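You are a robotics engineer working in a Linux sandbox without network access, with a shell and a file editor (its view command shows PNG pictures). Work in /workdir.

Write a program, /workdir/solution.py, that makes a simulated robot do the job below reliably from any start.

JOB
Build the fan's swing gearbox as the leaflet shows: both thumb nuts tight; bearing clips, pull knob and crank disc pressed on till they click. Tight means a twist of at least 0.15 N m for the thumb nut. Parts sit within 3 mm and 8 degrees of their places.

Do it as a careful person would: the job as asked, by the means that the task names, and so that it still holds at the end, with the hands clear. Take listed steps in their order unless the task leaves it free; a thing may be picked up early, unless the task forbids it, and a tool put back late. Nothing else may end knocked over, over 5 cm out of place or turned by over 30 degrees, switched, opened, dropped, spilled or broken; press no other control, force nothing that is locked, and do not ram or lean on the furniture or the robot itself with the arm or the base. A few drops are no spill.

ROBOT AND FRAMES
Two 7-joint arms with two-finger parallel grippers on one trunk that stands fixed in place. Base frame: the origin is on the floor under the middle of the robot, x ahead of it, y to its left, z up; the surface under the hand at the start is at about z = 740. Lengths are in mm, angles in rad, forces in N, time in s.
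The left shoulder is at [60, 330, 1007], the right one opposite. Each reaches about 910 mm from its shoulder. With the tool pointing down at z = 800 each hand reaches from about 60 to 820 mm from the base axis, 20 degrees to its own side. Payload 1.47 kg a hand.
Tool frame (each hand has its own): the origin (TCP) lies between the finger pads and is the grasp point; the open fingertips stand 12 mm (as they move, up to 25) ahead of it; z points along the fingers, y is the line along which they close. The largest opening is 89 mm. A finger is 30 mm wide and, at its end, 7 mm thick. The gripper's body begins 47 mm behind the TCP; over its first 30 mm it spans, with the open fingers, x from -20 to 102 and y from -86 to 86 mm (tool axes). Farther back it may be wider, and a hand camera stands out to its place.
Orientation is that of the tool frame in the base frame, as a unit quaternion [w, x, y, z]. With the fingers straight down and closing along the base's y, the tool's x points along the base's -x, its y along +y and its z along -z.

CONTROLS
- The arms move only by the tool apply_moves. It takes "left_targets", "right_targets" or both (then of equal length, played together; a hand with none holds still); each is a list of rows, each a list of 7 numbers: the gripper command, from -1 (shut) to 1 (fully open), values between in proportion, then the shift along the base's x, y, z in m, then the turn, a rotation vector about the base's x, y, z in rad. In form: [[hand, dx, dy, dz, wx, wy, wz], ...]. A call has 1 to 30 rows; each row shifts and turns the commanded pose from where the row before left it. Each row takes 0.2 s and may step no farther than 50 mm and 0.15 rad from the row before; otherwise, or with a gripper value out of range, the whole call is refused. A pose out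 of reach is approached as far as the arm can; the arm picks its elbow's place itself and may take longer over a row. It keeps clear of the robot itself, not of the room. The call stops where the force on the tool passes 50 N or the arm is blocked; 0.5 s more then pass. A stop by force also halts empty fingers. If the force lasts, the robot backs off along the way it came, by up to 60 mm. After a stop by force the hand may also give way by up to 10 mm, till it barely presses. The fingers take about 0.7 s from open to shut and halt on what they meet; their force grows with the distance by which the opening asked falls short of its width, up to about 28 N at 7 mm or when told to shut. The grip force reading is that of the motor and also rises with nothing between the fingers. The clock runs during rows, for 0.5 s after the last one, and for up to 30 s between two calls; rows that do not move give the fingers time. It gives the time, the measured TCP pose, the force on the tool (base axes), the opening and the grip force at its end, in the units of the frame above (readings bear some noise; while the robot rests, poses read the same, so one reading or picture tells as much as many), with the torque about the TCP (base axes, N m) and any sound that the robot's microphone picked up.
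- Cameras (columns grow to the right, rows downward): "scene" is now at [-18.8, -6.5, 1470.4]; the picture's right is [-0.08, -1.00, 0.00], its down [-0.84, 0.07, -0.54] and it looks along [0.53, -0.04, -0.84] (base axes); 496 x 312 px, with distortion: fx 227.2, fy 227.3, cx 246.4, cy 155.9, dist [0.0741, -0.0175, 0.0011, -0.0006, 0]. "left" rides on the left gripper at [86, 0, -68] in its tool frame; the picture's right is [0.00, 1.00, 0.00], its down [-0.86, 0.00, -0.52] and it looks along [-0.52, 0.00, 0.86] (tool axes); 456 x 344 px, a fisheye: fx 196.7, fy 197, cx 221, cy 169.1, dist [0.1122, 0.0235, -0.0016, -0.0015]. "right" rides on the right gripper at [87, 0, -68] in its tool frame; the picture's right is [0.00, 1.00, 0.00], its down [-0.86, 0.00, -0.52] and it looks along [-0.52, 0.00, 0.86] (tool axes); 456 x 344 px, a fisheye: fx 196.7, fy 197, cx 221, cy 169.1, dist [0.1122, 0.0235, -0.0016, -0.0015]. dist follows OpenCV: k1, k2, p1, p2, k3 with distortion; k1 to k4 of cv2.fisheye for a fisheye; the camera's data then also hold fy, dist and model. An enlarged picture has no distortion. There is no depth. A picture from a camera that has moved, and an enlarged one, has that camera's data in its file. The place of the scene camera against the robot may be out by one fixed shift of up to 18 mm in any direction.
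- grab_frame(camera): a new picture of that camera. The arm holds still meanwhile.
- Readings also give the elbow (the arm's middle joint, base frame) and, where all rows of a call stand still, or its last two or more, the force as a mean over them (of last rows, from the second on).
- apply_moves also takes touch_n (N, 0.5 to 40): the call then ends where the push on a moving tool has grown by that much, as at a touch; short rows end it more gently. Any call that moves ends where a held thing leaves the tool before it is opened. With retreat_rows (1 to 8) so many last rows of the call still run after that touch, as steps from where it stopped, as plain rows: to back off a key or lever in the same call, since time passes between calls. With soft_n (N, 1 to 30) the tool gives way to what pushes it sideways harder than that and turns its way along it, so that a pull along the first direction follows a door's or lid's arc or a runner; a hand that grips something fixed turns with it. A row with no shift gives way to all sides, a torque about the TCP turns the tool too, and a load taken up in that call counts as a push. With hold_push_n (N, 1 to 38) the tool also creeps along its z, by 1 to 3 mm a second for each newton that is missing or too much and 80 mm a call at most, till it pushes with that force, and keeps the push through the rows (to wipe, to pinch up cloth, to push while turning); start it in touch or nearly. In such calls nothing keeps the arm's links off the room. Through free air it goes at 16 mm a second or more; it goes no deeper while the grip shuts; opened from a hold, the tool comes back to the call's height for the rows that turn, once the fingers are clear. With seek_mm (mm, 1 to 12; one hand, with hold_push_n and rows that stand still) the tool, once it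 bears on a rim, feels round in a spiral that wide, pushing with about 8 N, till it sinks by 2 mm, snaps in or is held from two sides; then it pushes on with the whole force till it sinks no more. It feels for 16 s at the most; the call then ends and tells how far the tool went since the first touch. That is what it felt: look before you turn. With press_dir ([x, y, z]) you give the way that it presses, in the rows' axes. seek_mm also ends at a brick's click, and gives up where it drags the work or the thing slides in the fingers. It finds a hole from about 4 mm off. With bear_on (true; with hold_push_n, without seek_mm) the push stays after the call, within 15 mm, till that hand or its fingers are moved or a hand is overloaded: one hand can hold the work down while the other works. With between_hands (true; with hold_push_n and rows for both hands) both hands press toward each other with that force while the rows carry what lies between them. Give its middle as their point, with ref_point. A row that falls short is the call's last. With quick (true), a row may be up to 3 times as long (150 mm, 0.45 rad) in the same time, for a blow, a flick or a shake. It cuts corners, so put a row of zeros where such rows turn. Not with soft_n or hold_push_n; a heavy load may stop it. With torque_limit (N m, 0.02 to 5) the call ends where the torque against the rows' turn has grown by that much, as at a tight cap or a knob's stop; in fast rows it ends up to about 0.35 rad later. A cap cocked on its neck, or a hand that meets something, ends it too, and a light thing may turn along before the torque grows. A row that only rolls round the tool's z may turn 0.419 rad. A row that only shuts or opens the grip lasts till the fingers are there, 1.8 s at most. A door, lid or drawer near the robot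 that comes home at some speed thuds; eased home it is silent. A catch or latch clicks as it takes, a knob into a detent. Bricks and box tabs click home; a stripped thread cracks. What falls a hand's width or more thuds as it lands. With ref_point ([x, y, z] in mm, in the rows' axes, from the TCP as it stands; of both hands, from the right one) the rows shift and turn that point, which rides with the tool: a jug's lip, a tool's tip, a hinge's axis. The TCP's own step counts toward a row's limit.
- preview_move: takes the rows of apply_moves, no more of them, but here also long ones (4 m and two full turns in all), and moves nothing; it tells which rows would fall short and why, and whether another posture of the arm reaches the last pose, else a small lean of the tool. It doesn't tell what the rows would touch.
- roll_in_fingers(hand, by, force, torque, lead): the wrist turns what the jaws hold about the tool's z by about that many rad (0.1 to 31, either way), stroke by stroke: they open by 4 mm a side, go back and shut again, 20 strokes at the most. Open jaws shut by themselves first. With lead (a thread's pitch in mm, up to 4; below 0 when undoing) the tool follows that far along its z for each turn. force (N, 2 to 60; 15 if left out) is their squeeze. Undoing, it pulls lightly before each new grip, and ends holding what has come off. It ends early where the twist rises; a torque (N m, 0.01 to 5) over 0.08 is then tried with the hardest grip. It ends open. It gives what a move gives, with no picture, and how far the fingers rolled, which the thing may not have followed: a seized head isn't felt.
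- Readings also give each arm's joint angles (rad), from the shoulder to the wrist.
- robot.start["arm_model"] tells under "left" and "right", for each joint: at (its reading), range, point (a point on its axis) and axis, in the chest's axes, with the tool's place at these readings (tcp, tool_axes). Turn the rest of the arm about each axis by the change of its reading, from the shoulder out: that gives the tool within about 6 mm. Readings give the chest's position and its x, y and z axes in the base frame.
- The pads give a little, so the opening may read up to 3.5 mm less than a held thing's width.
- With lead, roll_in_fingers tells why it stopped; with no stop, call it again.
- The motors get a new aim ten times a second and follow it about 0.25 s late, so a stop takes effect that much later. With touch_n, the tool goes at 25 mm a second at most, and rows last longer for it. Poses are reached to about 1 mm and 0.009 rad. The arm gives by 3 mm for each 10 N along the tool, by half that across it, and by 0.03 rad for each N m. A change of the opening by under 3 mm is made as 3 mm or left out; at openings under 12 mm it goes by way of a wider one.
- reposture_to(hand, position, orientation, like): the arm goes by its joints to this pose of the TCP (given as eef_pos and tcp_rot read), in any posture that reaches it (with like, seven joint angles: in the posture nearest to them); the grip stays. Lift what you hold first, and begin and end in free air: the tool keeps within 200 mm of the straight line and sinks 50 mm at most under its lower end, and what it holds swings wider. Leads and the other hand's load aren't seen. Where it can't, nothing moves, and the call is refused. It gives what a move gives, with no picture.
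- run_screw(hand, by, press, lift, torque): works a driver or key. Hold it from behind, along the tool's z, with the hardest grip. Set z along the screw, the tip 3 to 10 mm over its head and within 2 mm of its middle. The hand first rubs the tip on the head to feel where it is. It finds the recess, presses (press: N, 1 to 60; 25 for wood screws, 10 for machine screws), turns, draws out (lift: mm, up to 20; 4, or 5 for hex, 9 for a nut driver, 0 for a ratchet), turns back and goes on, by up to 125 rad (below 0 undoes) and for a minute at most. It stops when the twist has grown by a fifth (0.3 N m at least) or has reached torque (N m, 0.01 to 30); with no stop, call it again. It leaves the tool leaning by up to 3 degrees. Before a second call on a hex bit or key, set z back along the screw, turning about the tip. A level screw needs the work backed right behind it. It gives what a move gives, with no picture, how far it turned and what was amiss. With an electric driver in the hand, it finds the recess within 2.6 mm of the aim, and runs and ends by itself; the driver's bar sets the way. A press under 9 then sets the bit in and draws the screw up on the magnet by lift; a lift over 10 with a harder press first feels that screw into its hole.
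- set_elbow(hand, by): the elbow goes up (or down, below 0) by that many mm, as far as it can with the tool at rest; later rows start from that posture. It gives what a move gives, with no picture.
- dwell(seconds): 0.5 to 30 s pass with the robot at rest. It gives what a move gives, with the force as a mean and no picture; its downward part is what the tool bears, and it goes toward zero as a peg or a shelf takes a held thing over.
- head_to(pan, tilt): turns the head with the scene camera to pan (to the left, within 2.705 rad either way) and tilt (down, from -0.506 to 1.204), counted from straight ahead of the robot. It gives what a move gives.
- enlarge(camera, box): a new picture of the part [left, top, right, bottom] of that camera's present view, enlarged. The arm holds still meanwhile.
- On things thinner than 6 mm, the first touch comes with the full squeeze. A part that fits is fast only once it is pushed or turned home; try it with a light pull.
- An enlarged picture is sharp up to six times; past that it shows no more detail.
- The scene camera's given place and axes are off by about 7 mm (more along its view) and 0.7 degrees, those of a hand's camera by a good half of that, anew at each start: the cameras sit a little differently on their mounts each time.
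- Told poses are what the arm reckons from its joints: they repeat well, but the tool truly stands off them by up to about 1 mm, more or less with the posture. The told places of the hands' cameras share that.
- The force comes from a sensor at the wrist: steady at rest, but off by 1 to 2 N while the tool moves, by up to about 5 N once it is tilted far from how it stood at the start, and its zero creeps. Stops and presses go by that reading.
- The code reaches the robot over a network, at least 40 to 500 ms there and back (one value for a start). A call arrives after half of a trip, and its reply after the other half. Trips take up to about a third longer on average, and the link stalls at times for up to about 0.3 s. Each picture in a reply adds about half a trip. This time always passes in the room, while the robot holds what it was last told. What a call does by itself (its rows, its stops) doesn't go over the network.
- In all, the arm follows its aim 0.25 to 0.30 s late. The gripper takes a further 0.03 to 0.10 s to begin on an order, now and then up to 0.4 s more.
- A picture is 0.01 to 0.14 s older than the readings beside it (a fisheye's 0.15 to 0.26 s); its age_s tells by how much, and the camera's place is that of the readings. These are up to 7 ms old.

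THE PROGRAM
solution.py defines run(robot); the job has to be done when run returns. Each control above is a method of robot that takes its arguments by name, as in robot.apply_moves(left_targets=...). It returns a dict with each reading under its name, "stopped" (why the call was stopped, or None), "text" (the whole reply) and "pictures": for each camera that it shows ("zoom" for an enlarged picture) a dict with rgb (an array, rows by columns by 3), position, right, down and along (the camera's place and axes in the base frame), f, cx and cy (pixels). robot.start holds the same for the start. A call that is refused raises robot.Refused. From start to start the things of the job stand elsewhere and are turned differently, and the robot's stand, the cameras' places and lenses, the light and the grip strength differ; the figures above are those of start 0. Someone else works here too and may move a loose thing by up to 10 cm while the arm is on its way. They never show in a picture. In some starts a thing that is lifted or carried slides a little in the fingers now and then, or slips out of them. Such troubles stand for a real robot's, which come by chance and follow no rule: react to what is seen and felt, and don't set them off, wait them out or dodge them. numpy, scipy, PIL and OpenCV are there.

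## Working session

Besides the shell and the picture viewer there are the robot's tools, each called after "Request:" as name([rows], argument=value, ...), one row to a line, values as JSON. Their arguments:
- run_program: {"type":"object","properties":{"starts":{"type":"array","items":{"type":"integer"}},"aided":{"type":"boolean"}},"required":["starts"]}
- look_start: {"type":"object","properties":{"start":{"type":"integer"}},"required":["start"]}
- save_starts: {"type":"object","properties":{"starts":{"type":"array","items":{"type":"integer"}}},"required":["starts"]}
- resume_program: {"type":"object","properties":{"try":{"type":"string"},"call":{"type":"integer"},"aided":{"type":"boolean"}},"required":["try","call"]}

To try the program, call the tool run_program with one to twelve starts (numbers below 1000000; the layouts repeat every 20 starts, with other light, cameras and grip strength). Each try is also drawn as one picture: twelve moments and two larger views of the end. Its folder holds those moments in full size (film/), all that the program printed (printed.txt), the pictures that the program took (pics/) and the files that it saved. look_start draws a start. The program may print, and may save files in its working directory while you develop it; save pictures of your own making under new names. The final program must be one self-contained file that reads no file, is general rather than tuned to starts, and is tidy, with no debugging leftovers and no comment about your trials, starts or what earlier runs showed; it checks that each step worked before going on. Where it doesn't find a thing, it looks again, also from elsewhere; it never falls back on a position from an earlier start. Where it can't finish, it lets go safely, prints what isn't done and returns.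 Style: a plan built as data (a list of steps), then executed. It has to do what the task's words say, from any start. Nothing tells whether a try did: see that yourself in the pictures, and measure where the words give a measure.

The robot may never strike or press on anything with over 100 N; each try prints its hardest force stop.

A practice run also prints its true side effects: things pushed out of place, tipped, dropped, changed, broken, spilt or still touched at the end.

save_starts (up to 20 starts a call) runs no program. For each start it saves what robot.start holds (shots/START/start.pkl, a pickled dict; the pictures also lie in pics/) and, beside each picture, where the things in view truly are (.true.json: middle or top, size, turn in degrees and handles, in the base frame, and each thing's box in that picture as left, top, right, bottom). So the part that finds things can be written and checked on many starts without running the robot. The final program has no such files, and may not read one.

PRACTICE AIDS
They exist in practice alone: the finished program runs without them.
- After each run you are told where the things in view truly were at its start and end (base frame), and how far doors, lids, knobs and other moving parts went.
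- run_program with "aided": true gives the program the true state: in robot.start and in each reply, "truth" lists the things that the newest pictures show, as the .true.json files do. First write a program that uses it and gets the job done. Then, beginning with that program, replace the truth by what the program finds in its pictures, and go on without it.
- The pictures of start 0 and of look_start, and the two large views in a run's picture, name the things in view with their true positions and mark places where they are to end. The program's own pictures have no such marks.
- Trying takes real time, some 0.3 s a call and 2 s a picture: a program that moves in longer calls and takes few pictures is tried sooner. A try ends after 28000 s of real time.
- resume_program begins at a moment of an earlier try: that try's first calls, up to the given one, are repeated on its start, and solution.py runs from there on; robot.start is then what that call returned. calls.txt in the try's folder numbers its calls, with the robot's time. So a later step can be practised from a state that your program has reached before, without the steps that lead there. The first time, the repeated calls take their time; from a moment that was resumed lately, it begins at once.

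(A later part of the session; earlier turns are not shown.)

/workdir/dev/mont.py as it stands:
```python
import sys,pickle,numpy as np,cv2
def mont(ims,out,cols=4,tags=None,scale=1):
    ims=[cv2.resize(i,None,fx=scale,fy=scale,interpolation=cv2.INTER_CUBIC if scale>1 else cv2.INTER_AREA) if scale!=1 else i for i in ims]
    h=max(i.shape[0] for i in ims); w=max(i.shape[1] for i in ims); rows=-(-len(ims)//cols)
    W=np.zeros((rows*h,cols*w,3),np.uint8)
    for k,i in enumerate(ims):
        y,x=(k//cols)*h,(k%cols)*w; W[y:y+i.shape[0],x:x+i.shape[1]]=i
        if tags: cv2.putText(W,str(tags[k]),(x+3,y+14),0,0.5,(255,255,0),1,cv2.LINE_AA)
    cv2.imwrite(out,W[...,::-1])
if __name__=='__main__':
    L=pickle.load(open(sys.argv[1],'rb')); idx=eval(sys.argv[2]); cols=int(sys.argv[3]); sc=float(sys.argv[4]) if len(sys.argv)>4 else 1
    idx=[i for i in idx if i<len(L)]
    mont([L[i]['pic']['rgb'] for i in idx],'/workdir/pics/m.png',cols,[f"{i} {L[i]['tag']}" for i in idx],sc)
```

```bash
cd /workdir && cat src/j_fit.py src/y_plan.py src/z_run.py dev/harness.py
```

```text
# ---------------------------------------------------------------- fitting the parts

@dataclass(eq=False)
class Seat:
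    """Where a part belongs in the case's frame.

    Counted up from there, the part meets its counterpart at mouth and stays at proud until it is pressed or
    screwed home; the fingers may have to let go of it drop above that.
    """
    kind: Kind
    place: tuple
    mouth: float
    proud: float = 0.0
    drop: float = 0.0
    yaw: float = 0.0

    def pose(self, height):
        return shift(np.array(self.place) + Z * height) @ turn(Z * self.yaw)


class Fitter(Scout):
    """Carries out the steps of the job."""

    NUDGES = [(0, 0), (1.3, 0), (-1.3, 0), (0, 1.3), (0, -1.3), (2.6, 0), (-2.6, 0), (1.5, 1.5), (-1.5, -1.5)]

    def __init__(self, robot):
        super().__init__(robot)
        self.failed_picks = []

    def fit(self, seat):
        """Puts a part in its seat, by way of a free spot on the board if it has to be turned over first."""
        bench = self.bench
        for _ in range(5):
            thing = self.find(seat.kind)
            if not self.sits(thing, seat):
                grasp = choose_grasp(bench, self.hands, thing, self.seat_goals(seat), self.failed_picks)
                if grasp.cost > 7:
                    goals = resting_goals(bench, seat.kind, thing.middle)
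                    detour = choose_grasp(bench, self.hands, thing, goals, self.failed_picks, grasp.cost - 4 * bool(grasp.hand))
                    if detour.hand:
                        self.pick(thing, detour)
                        self.set_down()
                        continue
                if not grasp.hand:
                    bench.loose.remove(thing)
                    self.last_place = thing.middle
                    raise Setback(f"there is no way to grip the {seat.kind.name}")
                self.pick(thing, grasp)
                self.insert(seat)
            bench.loose = [other for other in bench.loose if other is not thing]
            self.measure(seat)
            return
        raise Setback(f"the {seat.kind.name} does not come to lie so that it can be fitted")

    def seat_goals(self, seat):
        poses = seat.kind.equivalents(self.bench.gearbox.pose @ seat.pose(seat.proud + seat.drop))
        return poses, np.zeros(len(poses))

    def sits(self, thing, seat):
        """Whether a part is in a seat, pressed or screwed home or not."""
        home = Thing(seat.kind, self.bench.gearbox.pose @ seat.pose(0))
        miss = thing.middle - home.middle
        return norm(miss[:2]) < 2.5 and -2 < miss[2] < seat.proud + 2 and seat.kind.misfit(thing.pose, home.pose) < 7 * DEG

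    def pick(self, thing, grasp):
        hand = grasp.hand
        self.use(hand)
        hand.open_to(grasp.opening)
        thing.pose = grasp.part
        tool = thing.pose @ grasp.hold
        self.failed_picks.append(tool)
        self.spot(thing, thing.middle, tool)
        way_out = unit(Z - tool[:3, 1] * tool[2, 1])
        tips = carry(tool, finger_shape(grasp.opening).points)[:, 2].min()
        over = shift(way_out * (thing.points[:, 2].max() + 4 - tips))
        self.lower_to(over @ thing.pose @ grasp.hold)
        self.glance(thing)
        tool = thing.pose @ grasp.hold
        if hand.feel_to(tool):
            if gap_between(hand.pose, tool) > 2:
                raise Setback(f"the fingers met something on their way to the {thing.kind.name}")
            hand.follow([shift(Z * 1.2) @ hand.aim])
        hand.open_to(max(grasp.width - 7, 0))
        if not -3.5 < hand.opening - grasp.width < 1.5:
            hand.open_to(grasp.opening)
            raise Setback(f"the fingers did not shut on the {thing.kind.name}")
        hand.load = Thing(thing.kind, inverse(grasp.hold))
        hand.load = hand.load.moved(shift((carry(inverse(hand.pose), thing.middle) - hand.load.middle) * [1, 0, 1]))
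        self.bench.loose.remove(thing)
        hand.follow(line(hand.aim, shift(way_out * 15) @ hand.aim, 4))
        self.travel(self.raised(hand.aim))
        self.check_load()
        self.failed_picks.pop()

    def lower_to(self, tool):
        """Goes over a pose and comes down to it by feel."""
        self.travel(self.raised(tool))
        if gap_between(self.hand.aim, tool) > 0.1 and self.hand.feel_to(tool, stride=5):
            raise Setback("something is in the way of the hand")

    def check_load(self):
        """Measures how the part lies in the fingers, where it may have slid."""
        hand = self.hand
        held = hand.load.moved(hand.pose)
        views = [hand.look(held.middle, 2 * held.kind.shape.reach + 25, self.bench.near(held.middle, 45))]
        seen = refine(held, views, [0.4, 0.2, 0.5, 0.003, 0.02, 0.003], 1.5, hand.pose)
        pitches = np.arange(-30, 31, 6) * DEG
        offsets = grid((9, 0, 12), held.kind.grain) @ hand.pose[:3, :3].T
        start = search(held.kind, views, [held.turned(turn(hand.pose[:3, 1] * pitch)).pose for pitch in pitches], offsets, held.kind.grain)[0][1]
        slid = refine(start, views, [2, 0.2, 2, 0.003, 0.1, 0.003], 2, hand.pose)
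        self.debug_load = (held, seen, slid, views)
        hand.load = seen.moved(inverse(hand.pose))

    def release(self):
        hand = self.hand
        self.last_place = hand.load.moved(hand.pose).middle
        hand.load = None
        hand.open_to(hand.opening + RELEASE_GAP)
        hand.follow(line(hand.aim, shift(Z * 10) @ hand.aim, 5))
        self.travel(self.raised(hand.aim))

    def set_down(self):
        """Puts the held part on a free spot of the board, upright if it can."""
        hand = self.hand
        goal = choose_goal(self.bench, hand, resting_goals(self.bench, hand.load.kind, hand.pose[:3, 3]))
        self.last_place = goal[:3, 3]
        self.lower_to(shift(Z * 14) @ goal @ inverse(hand.load.pose))
        self.check_load()
        hand.feel_to(shift(-Z * 2) @ goal @ inverse(hand.load.pose), touch=2, stride=2)
        self.release()

    def insert(self, seat):
        """Brings the held part over its seat and lowers it by feel, trying round about if it meets the rim."""
        hand, gearbox = self.hand, self.bench.gearbox
        goal = choose_goal(self.bench, hand, self.seat_goals(seat))
        home = shift(-Z * (seat.proud + seat.drop)) @ inverse(gearbox.pose) @ goal

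        def tool(height):
            return gearbox.pose @ shift(Z * height) @ home @ inverse(hand.load.pose)

        def height():
            return hand.pose[2, 3] - tool(0)[2, 3]
        self.spot(gearbox, carry(gearbox.pose, seat.place), tool(0))
        self.travel(self.raised(tool(seat.mouth + 5)))
        self.check_load()
        self.lower_to(tool(seat.mouth + 5))
        self.glance(gearbox)
        self.check_load()
        lowest = seat.proud + seat.drop
        for x, y in self.NUDGES:
            nudge = shift(carry(attitude(yaw_of(hand.pose)), [x, y, 0]))
            hand.follow([shift(Z * (seat.mouth + 3.5 - height())) @ hand.aim] + [nudge @ tool(seat.mouth + 2.5)] * 2)
            hand.feel_to(nudge @ tool(lowest - 2.5), stride=2.5)
            if height() < max(seat.mouth - 6, (seat.mouth + lowest) / 2):
                break
        else:
            raise Setback(f"the {seat.kind.name} does not go into its seat")
        for _ in range(4):
            if height() > lowest + 1.5:
                eased = shift(hand.force * [0.15, 0.15, 0]) @ hand.aim
                hand.follow([shift(Z) @ eased] * 2)
                hand.feel_to(shift(Z * (lowest - 1.5 - height())) @ eased, touch=5, stride=2.5)
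        self.release()

    def measure(self, seat):
        """Looks whether a part is in its seat, records it so, and gives its height over its final place."""
        bench = self.bench
        bench.record(seat, None)
        place = Thing(seat.kind, bench.gearbox.pose @ seat.pose(0)).middle
        self.last_place = place
        views = self.views_of(place, 190 if seat.kind is COVER else 110, (150, 180), ([50, 120],))
        bench.gearbox.pose = track(bench.gearbox, views, 6, (1, 1, 0.5, 0, 0, 0.03)).pose
        for view in views:
            view.screens.append(bench.gearbox)
        starts = [Thing(seat.kind, bench.gearbox.pose @ seat.pose(height)) for height in np.arange(0, seat.proud + 1, 2)]
        seen = max((refine(start, views, [0.5, 0.5, 1, 0.03, 0.03, 0.05], 2) for start in starts), key=lambda fit: evidence(fit, views)[0])
        self.debug_measure = (seen, views)
        if not self.sits(seen, seat) or evidence(seen, views)[0] < 0.25:
            seen = starts[0]
        bench.record(seat, seen.moved(inverse(bench.gearbox.pose)))
        return bench.fitted[seat].pose[2, 3] - seat.place[2]

    def reach_over(self, seat, tips, opening, balls):
        """Brings the fingertips, pointing down, to a height over a seat."""
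        bench = self.bench
        hold = shift(Z * (tips + tip_reach(opening))) @ attitude(0)
        targets = bench.gearbox.pose @ seat.pose(0) @ SPINS, np.zeros(len(SPINS))
        rated = [(*rate_holds(bench, hand.side, targets, hold[None], np.array([1.0 * (hand is not self.hand)]), balls, COST_LIMIT, 0), hand)
                 for hand in self.hands]
        cost, poses, hand = min(rated, key=lambda choice: choice[0][0])
        if cost[0] > COST_LIMIT:
            raise Setback(f"no hand gets at the {seat.kind.name}")
        local = inverse(bench.gearbox.pose) @ poses[0] @ hold
        self.use(hand)
        hand.open_to(opening)
        self.spot(bench.gearbox, carry(bench.gearbox.pose, seat.place), bench.gearbox.pose @ local)
        self.travel(self.raised(bench.gearbox.pose @ local))
        self.glance(bench.gearbox)
        self.lower_to(bench.gearbox.pose @ local)

    def press(self, seat, face, opening=0.0):
        """Presses a part home with the fingertips on its face, harder and harder till it clicks."""
        self.reach_over(seat, face + seat.proud + 4, opening, hand_balls(opening))
        hand = self.hand
        at_rest = hand.force
        hand.sounds.clear()
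        hand.feel_to(shift(-Z * 8) @ hand.aim, stride=2)
        for wanted in (10, 17, 24, 30, 36, 40, 42):
            if any("snap" in sound for sound in hand.sounds):
                break
            hand.follow([shift((hand.force - at_rest - Z * wanted) * [0.15, 0.15, 0.3]) @ hand.aim] * 3)
        hand.aim = hand.pose
        self.travel(self.raised(hand.aim))
        self.measure(seat)

    def tighten(self, seat):
        """Screws a nut down till the twist rises."""
        height = self.bench.fitted[seat].pose[2, 3] - seat.place[2]
        self.reach_over(seat, max(height, 0) + 3, 31, hand_balls(31))
        hand = self.hand
        for by in (31, 12):
            reply = hand.note(self.robot.roll_in_fingers(hand=hand.side, by=by, force=20, torque=0.19, lead=1))
            hand.aim, hand.grip = hand.pose, hand.opening
            if "rose to the torque" in (reply["stopped"] or ""):
                break
        self.travel(self.raised(hand.aim))
        self.measure(seat)

    def recover(self):
        """After a setback: gets the hand free and empty, and looks at what has changed."""
        hand = self.hand
        self.travel(self.raised(hand.aim))
        if self.last_place is not None:
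            self.review(self.last_place)
        if hand.load:
            self.set_down()


# ---------------------------------------------------------------- the job

WORM_SEAT = Seat(WORM, (WORM_X, 0, 13.6), mouth=8.2, drop=5.5)
CLIP_SEATS = [Seat(CLIP, (WORM_X, y, 14.25), mouth=4.5, proud=1, yaw=90 * DEG) for y in (BEARING_Y, -BEARING_Y)]
AXLE_SEATS = [Seat(kind, (x, 0, 2), mouth=7.7)
              for kind, x in ((BRASS_AXLE, IDLER_X), (STEEL_AXLE, CLUTCH_X), (STEEL_AXLE, CRANK_X))]
WHEEL_SEAT = Seat(WHEEL, (CLUTCH_X, 0, 9.67), mouth=46.3, drop=4)
DOUBLE_GEAR_SEAT = Seat(DOUBLE_GEAR, (IDLER_X, 0, 9.67), mouth=26.3)
SPACER_SEAT = Seat(SPACER, (CRANK_X, 0, 9.67), mouth=46.3)
RED_GEAR_SEAT = Seat(RED_GEAR, (CRANK_X, 0, 26.5), mouth=29.5)
SLEEVE_SEAT = Seat(SLEEVE, (CLUTCH_X, 0, 26.67), mouth=29.3)
COVER_SEAT = Seat(COVER, (0, 0, 14), mouth=19.3)
NUT_SEATS = [Seat(NUT, (x, 0, 40.7), mouth=12.3, proud=6.5) for x in (-STUD_X, STUD_X)]
KNOB_SEAT = Seat(KNOB, (CLUTCH_X, 0, 41), mouth=15, proud=1)
CRANK_SEAT = Seat(CRANK, (CRANK_X, 0, 41), mouth=15, proud=1)


@dataclass
class Step:
    words: str
    action: callable
    arguments: tuple


PLAN = [
    Step("lay the worm in its bearings", Fitter.fit, (WORM_SEAT,)),
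    Step("put on the first bearing clip", Fitter.fit, (CLIP_SEATS[0],)),
    Step("press the first bearing clip home", Fitter.press, (CLIP_SEATS[0], 11.8)),
    Step("put on the second bearing clip", Fitter.fit, (CLIP_SEATS[1],)),
    Step("press the second bearing clip home", Fitter.press, (CLIP_SEATS[1], 11.8)),
    Step("put in the brass axle", Fitter.fit, (AXLE_SEATS[0],)),
    Step("put in the first steel axle", Fitter.fit, (AXLE_SEATS[1],)),
    Step("put in the second steel axle", Fitter.fit, (AXLE_SEATS[2],)),
    Step("put on the worm wheel", Fitter.fit, (WHEEL_SEAT,)),
    Step("put on the double gear", Fitter.fit, (DOUBLE_GEAR_SEAT,)),
    Step("put on the spacer", Fitter.fit, (SPACER_SEAT,)),
    Step("put on the red gear", Fitter.fit, (RED_GEAR_SEAT,)),
    Step("put on the clutch sleeve", Fitter.fit, (SLEEVE_SEAT,)),
    Step("put on the cover", Fitter.fit, (COVER_SEAT,)),
    Step("put on the first thumb nut", Fitter.fit, (NUT_SEATS[0],)),
    Step("tighten the first thumb nut", Fitter.tighten, (NUT_SEATS[0],)),
    Step("put on the second thumb nut", Fitter.fit, (NUT_SEATS[1],)),
    Step("tighten the second thumb nut", Fitter.tighten, (NUT_SEATS[1],)),
    Step("put on the pull knob", Fitter.fit, (KNOB_SEAT,)),
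    Step("press the pull knob home", Fitter.press, (KNOB_SEAT, 28.9)),
    Step("put on the crank disc", Fitter.fit, (CRANK_SEAT,)),
    Step("press the crank disc home", Fitter.press, (CRANK_SEAT, 9.8, 13)),
]


def carry_out(fitter, step, attempts=3):
    for attempt in range(attempts):
        try:
            if attempt:
                fitter.recover()
            step.action(fitter, *step.arguments)
            return
        except Setback as setback:
            print(f"Trying to {step.words}: {setback}.")
    raise CannotFinish(f"{attempts} attempts to {step.words} failed")


def run(robot):
    fitter = Fitter(robot)
    to_do = list(PLAN)
    try:
        fitter.get_ready()
        while to_do:
            carry_out(fitter, to_do[0])
            to_do.pop(0)
    except (CannotFinish, Setback, robot.Refused) as trouble:
        print(f"Stopped: {trouble}. Not done: {'; '.join(step.words for step in to_do)}.")
    fitter.travel(fitter.hand.parking)


# ================================================================ development logging
import pickle,time,traceback,builtins,sys
OUT=open('out.txt','w'); LOG=[]; TRUTH={}; T0=time.time(); CLOCK=[0,0]
np.set_printoptions(precision=2,suppress=True,linewidth=200)
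def say(*a): builtins.print('%4.0f c%d v%d'%(CLOCK[0],CLOCK[1],len(LOG)-1),*[round(float(x),2) if isinstance(x,(float,np.floating)) else x for x in a],file=OUT,flush=True)
def print(*a): say('PRINT',*a)
class Spy:
    def __init__(s,r): s._r=r; s.start=r.start; s.Refused=r.Refused; s.last=None
    def __getattr__(s,n):
        def f(**k):
            r=getattr(s._r,n)(**k); s.last=r; CLOCK[0]=r.get('time_s',CLOCK[0]); CLOCK[1]+=1
            for row in r['text'].splitlines():
                if row.startswith('heard'): say('HEARD',row)
            if r.get('stopped') and 'changed by as much' not in r['stopped']: say('STOPPED',n,r['stopped'][:150])
            if n=='set_elbow': say('set_elbow')
            if n=='roll_in_fingers': say('ROLL',k,[x for x in r['text'].splitlines() if not x.startswith(('left','right','chest','head ','time'))][:4],r[k['hand']+'_ft_torque'])
            return r
        return f
_look=Camera.look
def look(self,pose,point,size,screens=()):
    v=_look(self,pose,point,size,screens); r=self.robot.last; p=dict(r['pictures']['zoom']); p['rgb']=cv2.imencode('.jpg',p['rgb'][...,::-1],[1,96,cv2.IMWRITE_JPEG_SAMPLING_FACTOR,cv2.IMWRITE_JPEG_SAMPLING_FACTOR_444])[1]
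    f=sys._getframe(1); tag=[]
    while f and len(tag)<2:
        if f.f_code.co_name not in ('look','views_of','w','wide_view'): tag.append(f.f_code.co_name)
        f=f.f_back
    v.index=len(LOG); v.truth=r.get('truth') or []; h=[h for h in CREW.hands if h.side==self.name]
    LOG.append(dict(tag=tag[0],pic=p,hand=self.name,correction=self.correction,gains=self.gains,screens=[(t.kind.name,t.pose) for t in screens],truth=v.truth,P=np.array(point),size=size,fits=[],
        pose=h[0].pose if h else None,opening=h[0].opening if h else 0,load=(h[0].load.kind.name,h[0].load.pose) if h and h[0].load else None,fitted=[(t.kind.name,t.pose) for t in CREW.bench.fitted.values()] if CREW.bench else []))
    return v
Camera.look=look
def err(t,views):
    n='gear case' if t.kind.name=='gearbox' else t.kind.name; m=carry(t.pose,CASE.shape.middle) if n=='gear case' else t.middle
    T=[u for v in views for u in v.truth if n in u['name']]
    return np.round(min((m-u['centre'] for u in T),key=norm),1) if T else '?'
def desc(t,views):
    for v in views: LOG[v.index]['fits'].append((t.kind.name,t.pose))
    return '%s at %s lean %.0f yaw %.1f err %s ev %s'%(t.kind.name,np.round(t.middle,1),t.kind.lean(t.pose)/DEG,heading(t.pose[:3,1])/DEG-90,err(t,views),np.array(evidence(t,views)))
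def hook(owner,name,after):
    f=owner[name] if isinstance(owner,dict) else getattr(owner,name)
    def w(*a,**k):
        t=time.time(); r=f(*a,**k); after(r,time.time()-t,*a); return r
    if isinstance(owner,dict): owner[name]=w
    else: setattr(owner,name,w)
G=globals()
hook(G,'locate',lambda r,t,*a: say('  locate',desc(r[1],a[1]),'merit %.0f'%r[0],'OK' if borne_out(r[1],a[1]) else 'no','%.1fs'%t))
hook(G,'track',lambda r,t,*a: say('  track',LOG[-1]['tag'],desc(r,a[1]),'moved',r.middle-a[0].middle))
hook(G,'level_fit',lambda r,t,*a: say('  level_fit',desc(r,[a[1]]),'%.1fs'%t))
hook(G,'loose_fit',lambda r,t,*a: say('  loose_fit',desc(r,[a[1]]),'%.1fs'%t))
hook(G,'hand_eye',lambda r,t,*a: say('hand_eye',r[0][:3,3],rotvec(r[0])*1e3,r[1][:3,3],r[2]))
hook(Scout,'survey',lambda r,t,s: say('SURVEY missing',[k.name for k in s.missing()],'board',s.bench.board.pose[:3,3],heading(s.bench.board.pose[:3,0])/DEG,'leaflet',s.bench.leaflet.pose[:3,3],heading(s.bench.leaflet.pose[:3,0])/DEG,'%.0fs'%t))
_init=Scout.__init__
def init(s,*a): 
    global CREW; CREW=s; _init(s,*a)
Scout.__init__=init
def pd(p): return '%s yaw %.0f tilt %.0f'%(np.round(p[:3,3],1),yaw_of(p)/DEG,tilt_of(p)/DEG)
def gd(g):
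    if not g.hand: return 'none'
    return '%.2f %s w%.0f o%.0f pitch %.0f tip %s tool %s'%(g.cost,g.hand.side,g.width,g.opening,tilt_of(g.hold)/DEG,carry(g.hold,Z*tip_reach(g.width)).round(1),pd(g.part@g.hold))
def incase(h):
    if not CREW.bench: return ''
    p=inverse(CREW.bench.gearbox.pose)@h.pose@(h.load.pose if h.load else shift(Z*tip_reach(h.opening)))
    return ('part %s low %.1f'%(np.round(Thing(h.load.kind,p).middle,1),Thing(h.load.kind,p).lowest)) if h.load else 'tips %s'%np.round(p[:3,3],1)
def rel(a,b,frame): return '%s pitch %.1f'%(np.round((b.middle-a.middle)@frame[:3,:3],1),rotvec(b.pose@inverse(a.pose))@frame[:3,1]/DEG)
hook(G,'choose_grasp',lambda r,t,*a: say(' grasp',a[2].kind.name,gd(r),'%.1fs'%t))
hook(G,'choose_goal',lambda r,t,*a: say(' goal',pd(r@inverse(a[1].load.pose)),'lean %.0f'%(a[1].load.kind.lean(r)/DEG),'%.1fs'%t))
hook(Hand,'feel_to',lambda r,t,h,goal,*a: say('  feel','TOUCH' if r else 'free',incase(h),'miss',np.round(h.pose[:3,3]-goal[:3,3],1),'F',h.force))
hook(Hand,'open_to',lambda r,t,h,o: abs(h.opening-o)>1 and say('  opening',h.opening,'asked',o))
def _cl(r,t,s):
    held,seen,slid,views=s.debug_load
    for v in views: LOG[v.index]['fits'].append((seen.kind.name,seen.pose))
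    say('  load',rel(held,seen,s.hand.pose),np.array(evidence(seen,views)),'err',err(seen,views),'| slid',rel(held,slid,s.hand.pose),np.array(evidence(slid,views)),'%.1fs'%t)
hook(Fitter,'check_load',_cl)
_sits=Fitter.sits
def sits(s,thing,seat):
    r=_sits(s,thing,seat)
    if getattr(s,'debug_measure',[0])[0] is thing:
        v=s.debug_measure[1]; home=Thing(seat.kind,s.bench.gearbox.pose@seat.pose(0)); desc(thing,v)
        say(' MEASURE',seat.kind.name,r,'miss',np.round((thing.middle-home.middle)@s.bench.gearbox.pose[:3,:3],1),'ang %.1f'%(seat.kind.misfit(thing.pose,home.pose)/DEG),'ev',np.array(evidence(thing,v)),'err',err(thing,v))
    return r
Fitter.sits=sits
_co=carry_out
def carry_out(f,step): say('STEP',step.words,'real %.0f cpu %.0f'%(time.time()-T0,time.process_time())); _co(f,step)
_follow=Hand.follow
def follow(h,path,**k):
    r=_follow(h,path,**k)
    if not k and norm(h.force)>7: say('  force',h.force,incase(h))
    return r
Hand.follow=follow
#EXTRA
_run=run
def run(robot):
    try: _run(Spy(robot))
    except Exception: say('CRASH',traceback.format_exc()); builtins.print('CRASH')
    finally:
        say('END real %.0f cpu %.0f'%(time.time()-T0,time.process_time())); pickle.dump(LOG,open('log.pkl','wb'))
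```

```bash
cd /workdir && cat dev/lib.py dev/show.py dev/brief.sh dev/build.sh dev/ed.py; ls runs | tail -20; df -h /workdir | tail -1; du -sh runs
```

```text
import glob,sys,time,pickle
exec(compile(''.join(open(f).read() for f in sorted(glob.glob('/workdir/src/*.py'))),'/workdir/dev/_all.py','exec'))
open('/workdir/dev/_all.py','w').write(''.join(open(f).read() for f in sorted(glob.glob('/workdir/src/*.py'))))
from data import *
from mont import mont
np.set_printoptions(precision=2,suppress=True,linewidth=200)
cv2.setNumThreads(1)
BY={k.name:k for k in KINDS}
def draw(view,things,crop=None,size=300,colour=(255,0,255)):
    """crop: (centre3d, mm)"""
    if crop is not None:
        c=view.project(np.array(crop[0],float)); h=crop[1]/2*view.scale(np.array(crop[0],float))
    else: c=view.size/2; h=view.size.max()/2
    s=size/(2*h); M=np.array([[s,0,-(c[0]-h)*s],[0,s,-(c[1]-h)*s]])
    im=cv2.warpAffine(np.clip(view.rgb,0,255).astype(np.uint8),M,(size,size),flags=cv2.INTER_CUBIC)
    for t in things:
        if t is None: continue
        for p in Outline(view,t).pixels:
            q=np.round(M@np.r_[p,1]).astype(int)
            if 0<=q[0]<size and 0<=q[1]<size: im[q[1],q[0]]=colour; im[q[1],max(q[0]-1,0)]=colour
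    return im
def truth_of(L):
    T=[]
    for e in [L[0]['start']]+L:
        for t in e['truth'] or []:
            if not any(u['name']==t['name'] and norm(np.subtract(u['centre'],t['centre']))<20 for u in T): T.append(t)
    return T
try:
    CAL=pickle.load(open('/workdir/dev/cal.pkl','rb')); BLUE=pickle.load(open('/workdir/dev/blue.pkl','rb'))
except Exception: pass
def VW(k,e,screens=()): return View(e['pic'],CAL[k,e['hand']],BOARD_BLUE/BLUE[k,e['hand']],screens)
def case_of(L):
    red=[t for t in truth_of(L) if 'red gear' in t['name']][0]; return np.array([red['centre'][0]+135,red['centre'][1]+145,748])
# ---- new-format logs
ALL={**BY,**{k.name:k for k in (CASE,BOARD,FIXTURES,LEAFLET)}}
def nlog(name):
    p=glob.glob('/workdir/runs/%s*/log.pkl'%name); assert len(p)>=1,p
    return pickle.load(open(sorted(p,key=len)[0],'rb'))
def gearbox_of(e,pose):
    b=Bench(None,None,Thing(CASE,pose))
    for i,(n,p) in enumerate(e['fitted']): b.record(i,Thing(ALL[n],p))
    return b.gearbox
def thing_of(e,n,p):
    if n=='fingers': return Thing(Kind('fingers','black',finger_shape(round(e['opening'],1))),p)
    if n=='gearbox': return gearbox_of(e,p)
    return Thing(ALL[n],p)
def NV(e):
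    p=dict(e['pic']); p['rgb']=cv2.imdecode(p['rgb'],1)[...,::-1]
    v=View(p,e['correction'],e['gains'],[thing_of(e,*s) for s in e['screens']]); v.truth=e['truth']; return v
def ntruth(L):
    T=[]
    for e in L:
        for t in e['truth'] or []:
            if not any(u['name']==t['name'] and norm(np.subtract(u['centre'],t['centre']))<20 for u in T): T.append(t)
    return T
"""show.py run 'indices' cols size [crop_mm] [nofit] -> pics/m.png"""
import sys; sys.path.insert(0,'/workdir/dev')
from lib import *
L=nlog(sys.argv[1]); idx=[i for i in eval(sys.argv[2]) if i<len(L)]; cols=int(sys.argv[3]); size=int(sys.argv[4]); crop=float(sys.argv[5]) if len(sys.argv)>5 else 0
ims=[]
for i in idx:
    e=L[i]; v=NV(e); fits=[thing_of(e,*f) for f in e['fits']] if len(sys.argv)<7 else []
    ims.append(draw(v,fits[-3:],(e['P'],crop) if crop else None,size))
mont(ims,'/workdir/pics/m.png',cols,[f"{i} {L[i]['tag']}" for i in idx])
#!/bin/bash
# brief.sh run [from-pattern] [to-pattern]
sed -n "/${2:-SURVEY}/,/${3:-ZZZZ}/p" /workdir/runs/$1*/out.txt | grep -v " no \|track review\|track measure\|feel free" | sed 's/  */ /g; s/\[ /[/g' | cut -c1-${W:-170}
#!/bin/bash
# build.sh [clean]
cd /workdir; cat src/*.py > solution.py
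[ "$1" = clean ] || cat dev/harness.py >> solution.py
python3 -m py_compile solution.py
def sub(p,a,b):
    p='/workdir/'+p; s=open(p).read(); assert s.count(a)==1,(p,a,s.count(a)); open(p,'w').write(s.replace(a,b))
def between(p,a,b,new):
    """replace from marker a up to (not including) marker b (None: end)"""
    p='/workdir/'+p; s=open(p).read(); assert s.count(a)==1,(p,a,s.count(a)); i=s.index(a); j=s.index(b,i+1) if b else len(s); open(p,'w').write(s[:i]+new+s[j:])
021_start100
021_start102
021_start103
021_start104
021_start105
021_start107
021_start108
021_start109
022_start111
022_start117
023_start103
023_start106
023_start110
023_start111
024_start100
024_start103
024_start106
024_start110
024_start111
024_start114
/dev/vda        252G  3.0G   79G   4% /
1.5G	runs
```

```bash
cd /workdir && dev/brief.sh 024_start110 "STEP lay" "STEP put on the worm wheel" | head -150
```

```text
 433 c181 v63 STEP lay the worm in its bearings real 448 cpu 99
 433 c181 v63 grasp steel worm 2.82 left w47 o61 pitch -0 tip [0. 0. -2.] tool [336.6 47.9 773.9] yaw 90 tilt -0 1.9s
 447 c186 v64 track glance steel worm at [337.1 48.2 752.9] lean 0 yaw 89.5 err [0.1 0.2 -0.1] ev [0.43 0.4 180.4 ] moved [0.45 0.3 0. ]
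 453 c189 v65 track glance steel worm at [336.9 48.1 753.4] lean 0 yaw -269.9 err [-0.1 0.1 0.4] ev [0.42 0.4 172.88] moved [-0.19 -0.01 0.44]
 458 c191 v65 opening 46.6 asked 40
 462 c194 v66 load [-0. 0.1 -0.4] pitch -0.0 [0.58 0.3 163.35] err [-0.4 0.1 0.9] | slid [-4.3 -0.4 4. ] pitch -24.0 [0.57 0.36 163.74] 1.0s
 462 c194 v66 goal [537.2 45.9 787.7] yaw -90 tilt 0 lean 0 0.0s
 469 c196 v67 track glance gear case at [536.7 0.2 774.5] lean 0 yaw -89.8 err [-0.3 0.2 0.5] ev [0.73 0.94 1791.28] moved [-0.64 0.74 0.04]
 472 c198 v68 load [0.2 -0.2 0.2] pitch -0.0 [0.59 -0.19 163.36] err [0.1 -0.3 0.5] | slid [-6.2 0.2 -6.6] pitch 24.0 [0.33 0.04 158.68] 0.8s
 477 c201 v69 track glance gear case at [536.8 0.2 774.8] lean 0 yaw -89.9 err [-0.2 0.2 0.8] ev [0.66 0.86 1480.22] moved [0.1 -0.04 0.27]
 477 c202 v70 load [-0.3 -0.1 -0.4] pitch 0.0 [0.59 -0. 155.39] err [0. -0.1 1. ] | slid [-2.1 -0.1 1.4] pitch 6.0 [0.53 0.03 155.78] 1.2s
 495 c213 v72 MEASURE steel worm True miss [-0.6 -0.5 0.5] ang 1.8 ev [0.45 -0.01 290.45] err [0.3 0.1 0.2]
 495 c213 v72 STEP put on the first bearing clip real 504 cpu 102
 495 c213 v72 grasp bearing clip none 0.5s
 495 c213 v72 grasp bearing clip 5.11 left w19 o33 pitch 75 tip [0.4 0. 13.2] tool [532.6 174.5 777. ] yaw 94 tilt -15 1.4s
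 508 c218 v73 track glance bearing clip at [530.9 189.2 752.5] lean 90 yaw -264.9 err [-0.1 0.2 0.5] ev [0.67 0.92 123.65] moved [-0.65 0.94 -0.01]
 515 c221 v74 track glance bearing clip at [530.7 189.6 752.4] lean 90 yaw -265.0 err [-0.3 0.6 0.4] ev [0.83 0.94 120.42] moved [-0.21 0.39 -0.1 ]
 518 c223 v74 opening 18.5 asked 11.6
 524 c226 v75 load [-0.3 0.1 0.2] pitch 0.2 [0.77 0.89 89.67] err [-0.7 0.3 0. ] | slid [-3.3 0.2 3.2] pitch -1.2 [0.82 0.93 106.31] 0.8s
 524 c226 v75 goal [412. 256.9 776.2] yaw 60 tilt 56 lean 19 0.3s
 533 c229 v76 load [-0.1 -0. 0.6] pitch -0.7 [0.77 0.89 92.69] err [-0.8 -0.2 -1.4] | slid [-3.7 0.1 4.2] pitch -3.4 [0.78 0.92 112.87] 0.7s
 536 c230 v76 feel TOUCH part [-240.3 -134.4 5.9] low -1.2 miss [-0.2 0. 1. ] F [-0.3 -0.3 1.1]
 545 c233 v76 grasp bearing clip none 0.0s
 545 c233 v76 grasp bearing clip 8.30 left w19 o33 pitch 75 tip [3.1 0. 10.8] tool [483. -66.9 776.8] yaw -135 tilt -19 3.2s
 560 c239 v77 track glance bearing clip at [473.2 -75.2 750.4] lean 94 yaw -135.0 err [-0.8 -0.2 -1.6] ev [0.75 0.92 105.38] moved [-0.14 0.62 0. ]
 567 c242 v78 track glance bearing clip at [472.8 -76.1 751.8] lean 94 yaw -135.4 err [-1.2 -1.1 -0.2] ev [0.75 0.9 120.51] moved [-0.47 -0.88 1.34]
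 571 c244 v78 opening 18.5 asked 11.6
 577 c247 v79 load [-0.3 0.2 -0.2] pitch 2.0 [0.79 0.89 92.62] err [-1.5 -1.7 -0.8] | slid [-2.4 0.2 2.1] pitch 2.5 [0.82 0.92 102.91] 0.8s
 577 c247 v79 goal [442.8 -0.3 775. ] yaw 0 tilt 54 lean 19 0.2s
 595 c253 v80 load [-0. 0.1 0.6] pitch 0.1 [0.78 0.9 101.67] err [-1. 0.3 -3.1] | slid [-3.1 0.1 3.8] pitch -1.2 [0.77 0.85 107.39] 0.8s
 598 c254 v80 feel TOUCH part [-0.4 -115.1 6.6] low -0.5 miss [-0.1 0.1 1.5] F [0.2 -0.2 1.1]
 613 c261 v82 locate bearing clip at [424.9 0.3 753.9] lean 0 yaw -1.3 err [-0.1 0.3 -0.1] ev [0.63 0.85 206.57] merit 134 OK 6.4s
 613 c261 v82 grasp bearing clip 1.02 left w19 o33 pitch -0 tip [6. 0. 3.9] tool [418.9 0.4 776.9] yaw 179 tilt 0 0.1s
 631 c266 v83 track glance bearing clip at [424.5 0.3 753.9] lean 0 yaw -181.0 err [-0.5 0.3 -0.1] ev [0.48 0.85 97.95] moved [-0.33 0.03 -0.01]
 637 c269 v84 track glance bearing clip at [424.2 -0. 753.2] lean 0 yaw -181.0 err [-0.8 -0. -0.8] ev [0.71 0.94 120.61] moved [-0.34 -0.32 -0.72]
 642 c271 v84 opening 18.5 asked 11.6
 646 c274 v85 load [-0.4 0. -0. ] pitch 0.7 [0.79 0.9 89.97] err [-1.5 -0.3 -0.9] | slid [-2.7 0.1 2.5] pitch 1.6 [0.82 0.9 92.91] 0.8s
 646 c274 v85 goal [561.4 46.6 792.1] yaw 0 tilt -1 lean 0 0.0s
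 656 c278 v86 track glance gearbox at [536.7 -0.1 774.5] lean 0 yaw -89.8 err [-0.3 -0.1 0.5] ev [0.75 0.97 2134.95] moved [-0.26 -0.16 0. ]
 659 c280 v87 load [0.1 -0. 0.7] pitch 0.4 [0.75 0.9 90.71] err [0.4 -0.3 -0.9] | slid [-2.4 0.1 3.4] pitch 1.4 [0.76 0.9 93.73] 0.9s
 664 c283 v88 track glance gearbox at [537.1 -0.1 774.5] lean 0 yaw -89.9 err [0.1 -0.1 0.5] ev [0.62 0.72 2159.38] moved [0.36 0.01 0.01]
 664 c284 v89 load [-0.2 0.3 -0.2] pitch 0.3 [0.78 0.92 104.86] err [1.2 -0.1 -1.2] | slid [1.7 0.1 -2.3] pitch 1.4 [0.66 0.89 87.76] 1.3s
 668 c286 v89 feel TOUCH part [-47. 19.3 20.7] low 14.7 miss [0.5 0.6 2. ] F [0.1 -0.5 0.7]
 679 c293 v91 MEASURE bearing clip True miss [0. -0. 1.2] ang 0.4 ev [0.72 0.8 221.8 ] err [0.4 -0.2 -0.4]
 679 c293 v91 STEP press the first bearing clip home real 687 cpu 117
 684 c296 v92 track glance gearbox at [536.6 -0. 774.6] lean 0 yaw -89.5 err [-0.4 -0. 0.6] ev [0.74 0.97 2147.25] moved [-0.15 -0.28 -0.07]
 687 c298 v93 track glance gearbox at [536.3 0.2 774.3] lean 0 yaw -89.6 err [-0.7 0.2 0.3] ev [0.63 0.7 2248.5 ] moved [-0.22 0.19 -0.31]
 694 c301 v93 feel TOUCH tips [-45.5 18.6 28.1] miss [-0.5 -0.9 5. ] F [0. -0.4 0.3]
 697 c303 v93 force [-2.9 1.7 10. ] tips [-45.1 19.5 27.8]
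 698 c304 v93 HEARD heard: snap
 698 c304 v93 force [-4.7 4.2 15.9] tips [-45.5 18.9 26.9]
 703 c306 v93 set_elbow
 712 c313 v95 MEASURE bearing clip True miss [0. 0. 0.6] ang 2.4 ev [0.64 0.73 167.06] err [-0.4 -0.2 0.4]
 712 c313 v95 STEP put on the second bearing clip real 730 cpu 118
 718 c317 v97 locate bearing clip at [555.9 46.5 770.7] lean 173 yaw 0.4 err [-0.1 -0.5 2.7] ev [0.48 0.81 179.87] merit 70 OK 16.0s
 718 c317 v97 grasp bearing clip none 0.0s
 718 c317 v97 grasp bearing clip 18.14 left w19 o33 pitch 150 tip [2.8 0. 5.1] tool [568.4 46.2 794.8] yaw -180 tilt -23 7.0s
 750 c322 v98 track glance bearing clip at [555.4 46.9 770.7] lean 173 yaw -181.1 err [-0.6 -0.1 2.7] ev [0.39 0.37 97.84] moved [-0.52 0.41 -0.01]
 756 c325 v99 track glance bearing clip at [557.8 46.9 770. ] lean 173 yaw -180.8 err [1.8 -0.1 2. ] ev [0.33 0.61 113.4 ] moved [2.39 -0.01 -0.67]
 760 c327 v99 opening 18.5 asked 11.6
 764 c329 v99 STOPPED apply_moves stopped in row 4 (left hand): the held thing left the tool; the commanded pose is now the measured one
 764 c329 v99 PRINT Trying to put on the second bearing clip: the bearing clip slipped from the fingers.
 779 c338 v102 locate bearing clip at [402.5 242.2 753.9] lean 0 yaw 60.3 err [-0.5 0.2 -0.1] ev [0.59 0.64 260.27] merit 133 OK 4.4s
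 779 c338 v102 grasp bearing clip 1.02 left w19 o33 pitch -0 tip [-6. 0. 3.9] tool [399.5 237. 776.9] yaw 60 tilt 0 0.1s
 793 c343 v103 track glance bearing clip at [403.3 242.8 753.9] lean 0 yaw 57.4 err [0.3 0.8 -0.1] ev [0.48 0.69 98.04] moved [0.75 0.53 -0.01]
 799 c346 v104 track glance bearing clip at [403.4 242.9 753.5] lean 0 yaw 59.0 err [0.4 0.9 -0.5] ev [0.8 0.93 123.17] moved [0.11 0.15 -0.42]
 804 c348 v104 opening 18.9 asked 11.6
 808 c351 v105 load [-0.4 0.4 0.3] pitch 0.9 [0.73 0.92 107.75] err [-0.2 1.5 -0.5] | slid [0.2 0.4 -0.1] pitch 2.8 [0.74 0.92 106.12] 0.8s
 808 c351 v105 goal [520.7 48.7 791.7] yaw -3 tilt -1 lean 0 0.0s
 812 c353 v106 track glance gearbox at [544.7 1.4 774.2] lean 0 yaw -93.5 err [-0.3 0.4 0.2] ev [0.76 0.92 2277.56] moved [0.84 0.19 0.01]
 816 c355 v107 load [-0.1 -0.3 0.4] pitch 0.7 [0.74 0.64 109.52] err [0.8 0.2 -1.6] | slid [-2.8 -0.4 3. ] pitch 1.1 [0.77 0.65 113.55] 0.9s
 823 c360 v108 track glance gearbox at [544.3 1.4 774.4] lean 0 yaw -93.5 err [-0.7 0.4 0.4] ev [0.6 0.57 1742.56] moved [-0.4 0.05 0.13]
 823 c361 v109 load [-0.3 0. -0.3] pitch 0.1 [0.76 0.93 108.71] err [1.6 0.5 -1.7] | slid [-2.3 0. 1.5] pitch 0.2 [0.78 0.92 110.31] 1.3s
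 828 c363 v109 feel TOUCH part [-46.8 -18.9 22.7] low 16.7 miss [0.1 0.4 4. ] F [-0.8 -0.6 0. ]
 841 c372 v111 MEASURE bearing clip True miss [-0.1 0. 2. ] ang 1.7 ev [0.72 0.83 247.81] err [-0.8 0.5 0.4]
 841 c372 v111 STEP press the second bearing clip home real 875 cpu 146
 847 c375 v112 track glance gearbox at [543.3 1.9 774.6] lean 0 yaw -92.7 err [0.3 -0.1 0.6] ev [0.74 0.94 2273.99] moved [0.3 -0.16 -0.13]
 853 c379 v113 track glance gearbox at [543.1 2.1 774.4] lean 0 yaw -92.7 err [0.1 0.1 0.4] ev [0.66 0.69 2039.57] moved [-0.19 0.15 -0.27]
 859 c382 v113 feel TOUCH tips [-46.6 -18.6 27.9] miss [0.4 0.2 4.9] F [-0.1 -0.4 0.4]
 862 c384 v113 force [-2.9 1.8 10.6] tips [-46.4 -18.6 27.8]
 864 c385 v113 force [-6.3 3.8 18.3] tips [-46.3 -18.3 27.6]
 865 c386 v113 force [-6. 3.7 23.7] tips [-46.2 -18. 27.5]
 867 c387 v113 HEARD heard: snap
 867 c387 v113 force [-7.1 3.7 27.1] tips [-46.2 -18.5 26.5]
 871 c389 v113 set_elbow
 878 c394 v115 MEASURE bearing clip True miss [-0. 0. 0.4] ang 1.8 ev [0.7 0.81 167.99] err [-0.2 0.1 0.8]
 878 c394 v115 STEP put in the brass axle real 924 cpu 148
 878 c394 v115 grasp short brass axle 0.71 left w6 o20 pitch -0 tip [0. 0. 18.5] tool [611.8 170.8 791.1] yaw 128 tilt 0 1.1s
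 886 c397 v116 track glance short brass axle at [611.6 171.1 765. ] lean 0 yaw -232.5 err [-0.4 0.1 -0. ] ev [0.84 0.77 47.52] moved [-0.23 0.32 0. ]
 894 c402 v117 track glance short brass axle at [611.8 171.2 764.8] lean 0 yaw -232.5 err [-0.2 0.2 -0.2] ev [0.75 0.9 66.31] moved [0.17 0.09 -0.17]
 898 c404 v117 opening 5.9 asked 0
 905 c409 v118 load [-0.2 -0.1 -0.3] pitch 0.2 [0.69 0.8 45.39] err [-0.5 -0.1 0.2] | slid [-6.6 0.1 6.5] pitch 5.1 [0.57 0.85 47.5 ] 0.8s
 905 c409 v118 goal [543.6 3.3 793.5] yaw -93 tilt -0 lean 0 0.0s
 914 c413 v119 track glance gearbox at [543.4 1.7 774.7] lean 0 yaw -92.8 err ? ev [0.68 0.96 2103.01] moved [-0.06 -0.04 0.02]
 917 c415 v120 load [0.2 -0.1 0.4] pitch -0.1 [0.72 0.81 47.7 ] err [-0.1 -0.5 -0.7] | slid [-5.9 0.1 7.1] pitch 4.8 [0.6 0.84 49.98] 0.7s
 925 c420 v121 track glance gearbox at [543.4 1.6 774.4] lean 0 yaw -92.7 err ? ev [0.68 0.94 1694.08] moved [0.01 -0.14 -0.3 ]
 925 c421 v122 load [-0.1 0. -0.2] pitch 0.1 [0.66 0.83 46.2 ] err [-0.2 -0.5 -0.1] | slid [-8.4 0.2 8.7] pitch 11.8 [0.5 0.63 46.87] 1.5s
 943 c432 v124 MEASURE short brass axle True miss [-0. 0.1 0. ] ang 0.2 ev [0.81 0.77 123.5 ] err [-0.2 0.3 0.2]
 943 c432 v124 STEP put in the first steel axle real 989 cpu 151
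 943 c432 v124 grasp long steel axle 0.63 left w6 o20 pitch -0 tip [0. 0. 36.5] tool [611.6 214.9 809.1] yaw 110 tilt 0 0.5s
 955 c437 v125 track glance long steel axle at [612. 215.1 775. ] lean 0 yaw -250.3 err [-0. 0.1 -0. ] ev [0.83 0.68 55.99] moved [0.33 0.21 0. ]
 959 c440 v126 track glance long steel axle at [611.9 215.2 775. ] lean 0 yaw -250.3 err [-0.1 0.2 0. ] ev [0.74 0.4 91.38] moved [-0.05 0.11 0.05]
 963 c442 v126 opening 5.9 asked 0
 968 c445 v127 load [0. -0. 0.1] pitch 0.1 [0.57 0.29 66.25] err [0. -0.3 -0.1] | slid [-9.5 -0.1 1.7] pitch 25.4 [0.45 0.21 77.54] 1.0s
 968 c445 v127 goal [544.8 26.7 811.5] yaw 102 tilt -0 lean 0 0.0s
 971 c447 v128 track glance gearbox at [543.5 2. 774.6] lean 0 yaw -92.8 err ? ev [0.74 0.97 1924.77] moved [-0.11 0.39 -0.03]
 975 c449 v129 load [0. 0.1 0. ] pitch 0.0 [0.65 -0.17 66.16] err [-0.5 -0. 0.1] | slid [-11.7 -0.7 -8.9] pitch 8.3 [0.38 0.27 64.3 ] 0.8s
 980 c452 v130 track glance gearbox at [543.6 1.5 774.8] lean 0 yaw -92.8 err ? ev [0.68 0.93 1675.64] moved [0.15 -0.52 0.12]
 980 c453 v131 load [-0.1 0.2 -0.1] pitch 0.3 [0.64 0.27 63.07] err [-0.3 0.7 -0.1] | slid [-8.4 0.2 -11.2] pitch 29.8 [0.37 0.28 32.82] 1.5s
 984 c455 v131 feel TOUCH part [-25.6 -0.1 35.1] low 8.1 miss [-0.2 0.2 8.6] F [-0.1 -0.7 0.1]
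 988 c457 v131 feel TOUCH part [-24.9 0.7 36.1] low 9.1 miss [0.7 0.4 9.6] F [0. -0.3 -0.3]
 992 c459 v131 feel TOUCH part [-25.4 -0.4 28.9] low 1.9 miss [-0.2 -1.2 2.4] F [-0.1 -0.8 0.4]
1002 c466 v133 MEASURE long steel axle True miss [-0. -0.1 -0.1] ang 0.2 ev [0.61 0.04 165.48] err [-0.5 0.2 0. ]
1002 c466 v133 STEP put in the second steel axle real 1054 cpu 153
1002 c466 v133 grasp long steel axle 0.63 left w6 o20 pitch -0 tip [0. 0. 36.5] tool [611.9 258.7 809.1] yaw 112 tilt 0 0.3s
1008 c469 v134 track glance long steel axle at [612. 259.3 775. ] lean 0 yaw -247.8 err [-0. 0.3 0. ] ev [0.84 0.67 55.42] moved [0.04 0.65 0. ]
1012 c472 v135 track glance long steel axle at [611.6 259.3 775.1] lean 0 yaw -247.8 err [-0.4 0.3 0.1] ev [0.75 0.39 90.85] moved [-0.43 -0.05 0.08]
1016 c474 v135 opening 5.9 asked 0
1021 c477 v136 load [0. -0.1 0. ] pitch -0.2 [0.62 0.19 67.55] err [-0.4 0.3 -0.2] | slid [-11.5 -0.3 -10.9] pitch 29.0 [0.52 0.06 58.46] 0.7s
1021 c477 v136 goal [542.3 -23.1 811.6] yaw 57 tilt 0 lean 0 0.0s
1028 c481 v137 track glance gearbox at [543.6 1.8 776.1] lean 0 yaw -92.8 err ? ev [0.7 0.96 2095.22] moved [0.23 0.02 -0.01]
1031 c483 v138 load [-0.2 0.1 -0.2] pitch -0.2 [0.68 -0.37 65.8 ] err [0.1 -0.4 -0.3] | slid [-8.6 -0. -8. ] pitch -19.8 [0.22 -0.01 53.23] 0.8s
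1036 c486 v139 track glance gearbox at [543.8 1.8 775.8] lean 0 yaw -92.7 err [-0.2 -0.2 0.3] ev [0.7 0.82 1631.48] moved [0.21 0.07 -0.31]
1036 c487 v140 load [0. -0.1 0. ] pitch 0.2 [0.62 0.14 67.54] err [0. 0.6 -0.7] | slid [-8.6 0. -10.7] pitch 6.0 [0.24 0.18 36.85] 1.6s
1042 c489 v140 feel TOUCH part [25.3 0. 29. ] low 2.0 miss [0.2 0. 2.5] F [0.1 -0.6 0.6]
1052 c496 v142 MEASURE long steel axle True miss [0. -0.1 0.1] ang 0.5 ev [0.7 -0.05 164.98] err [-0. 0.4 0.3]
1052 c496 v142 STEP put on the worm wheel real 1109 cpu 155
```

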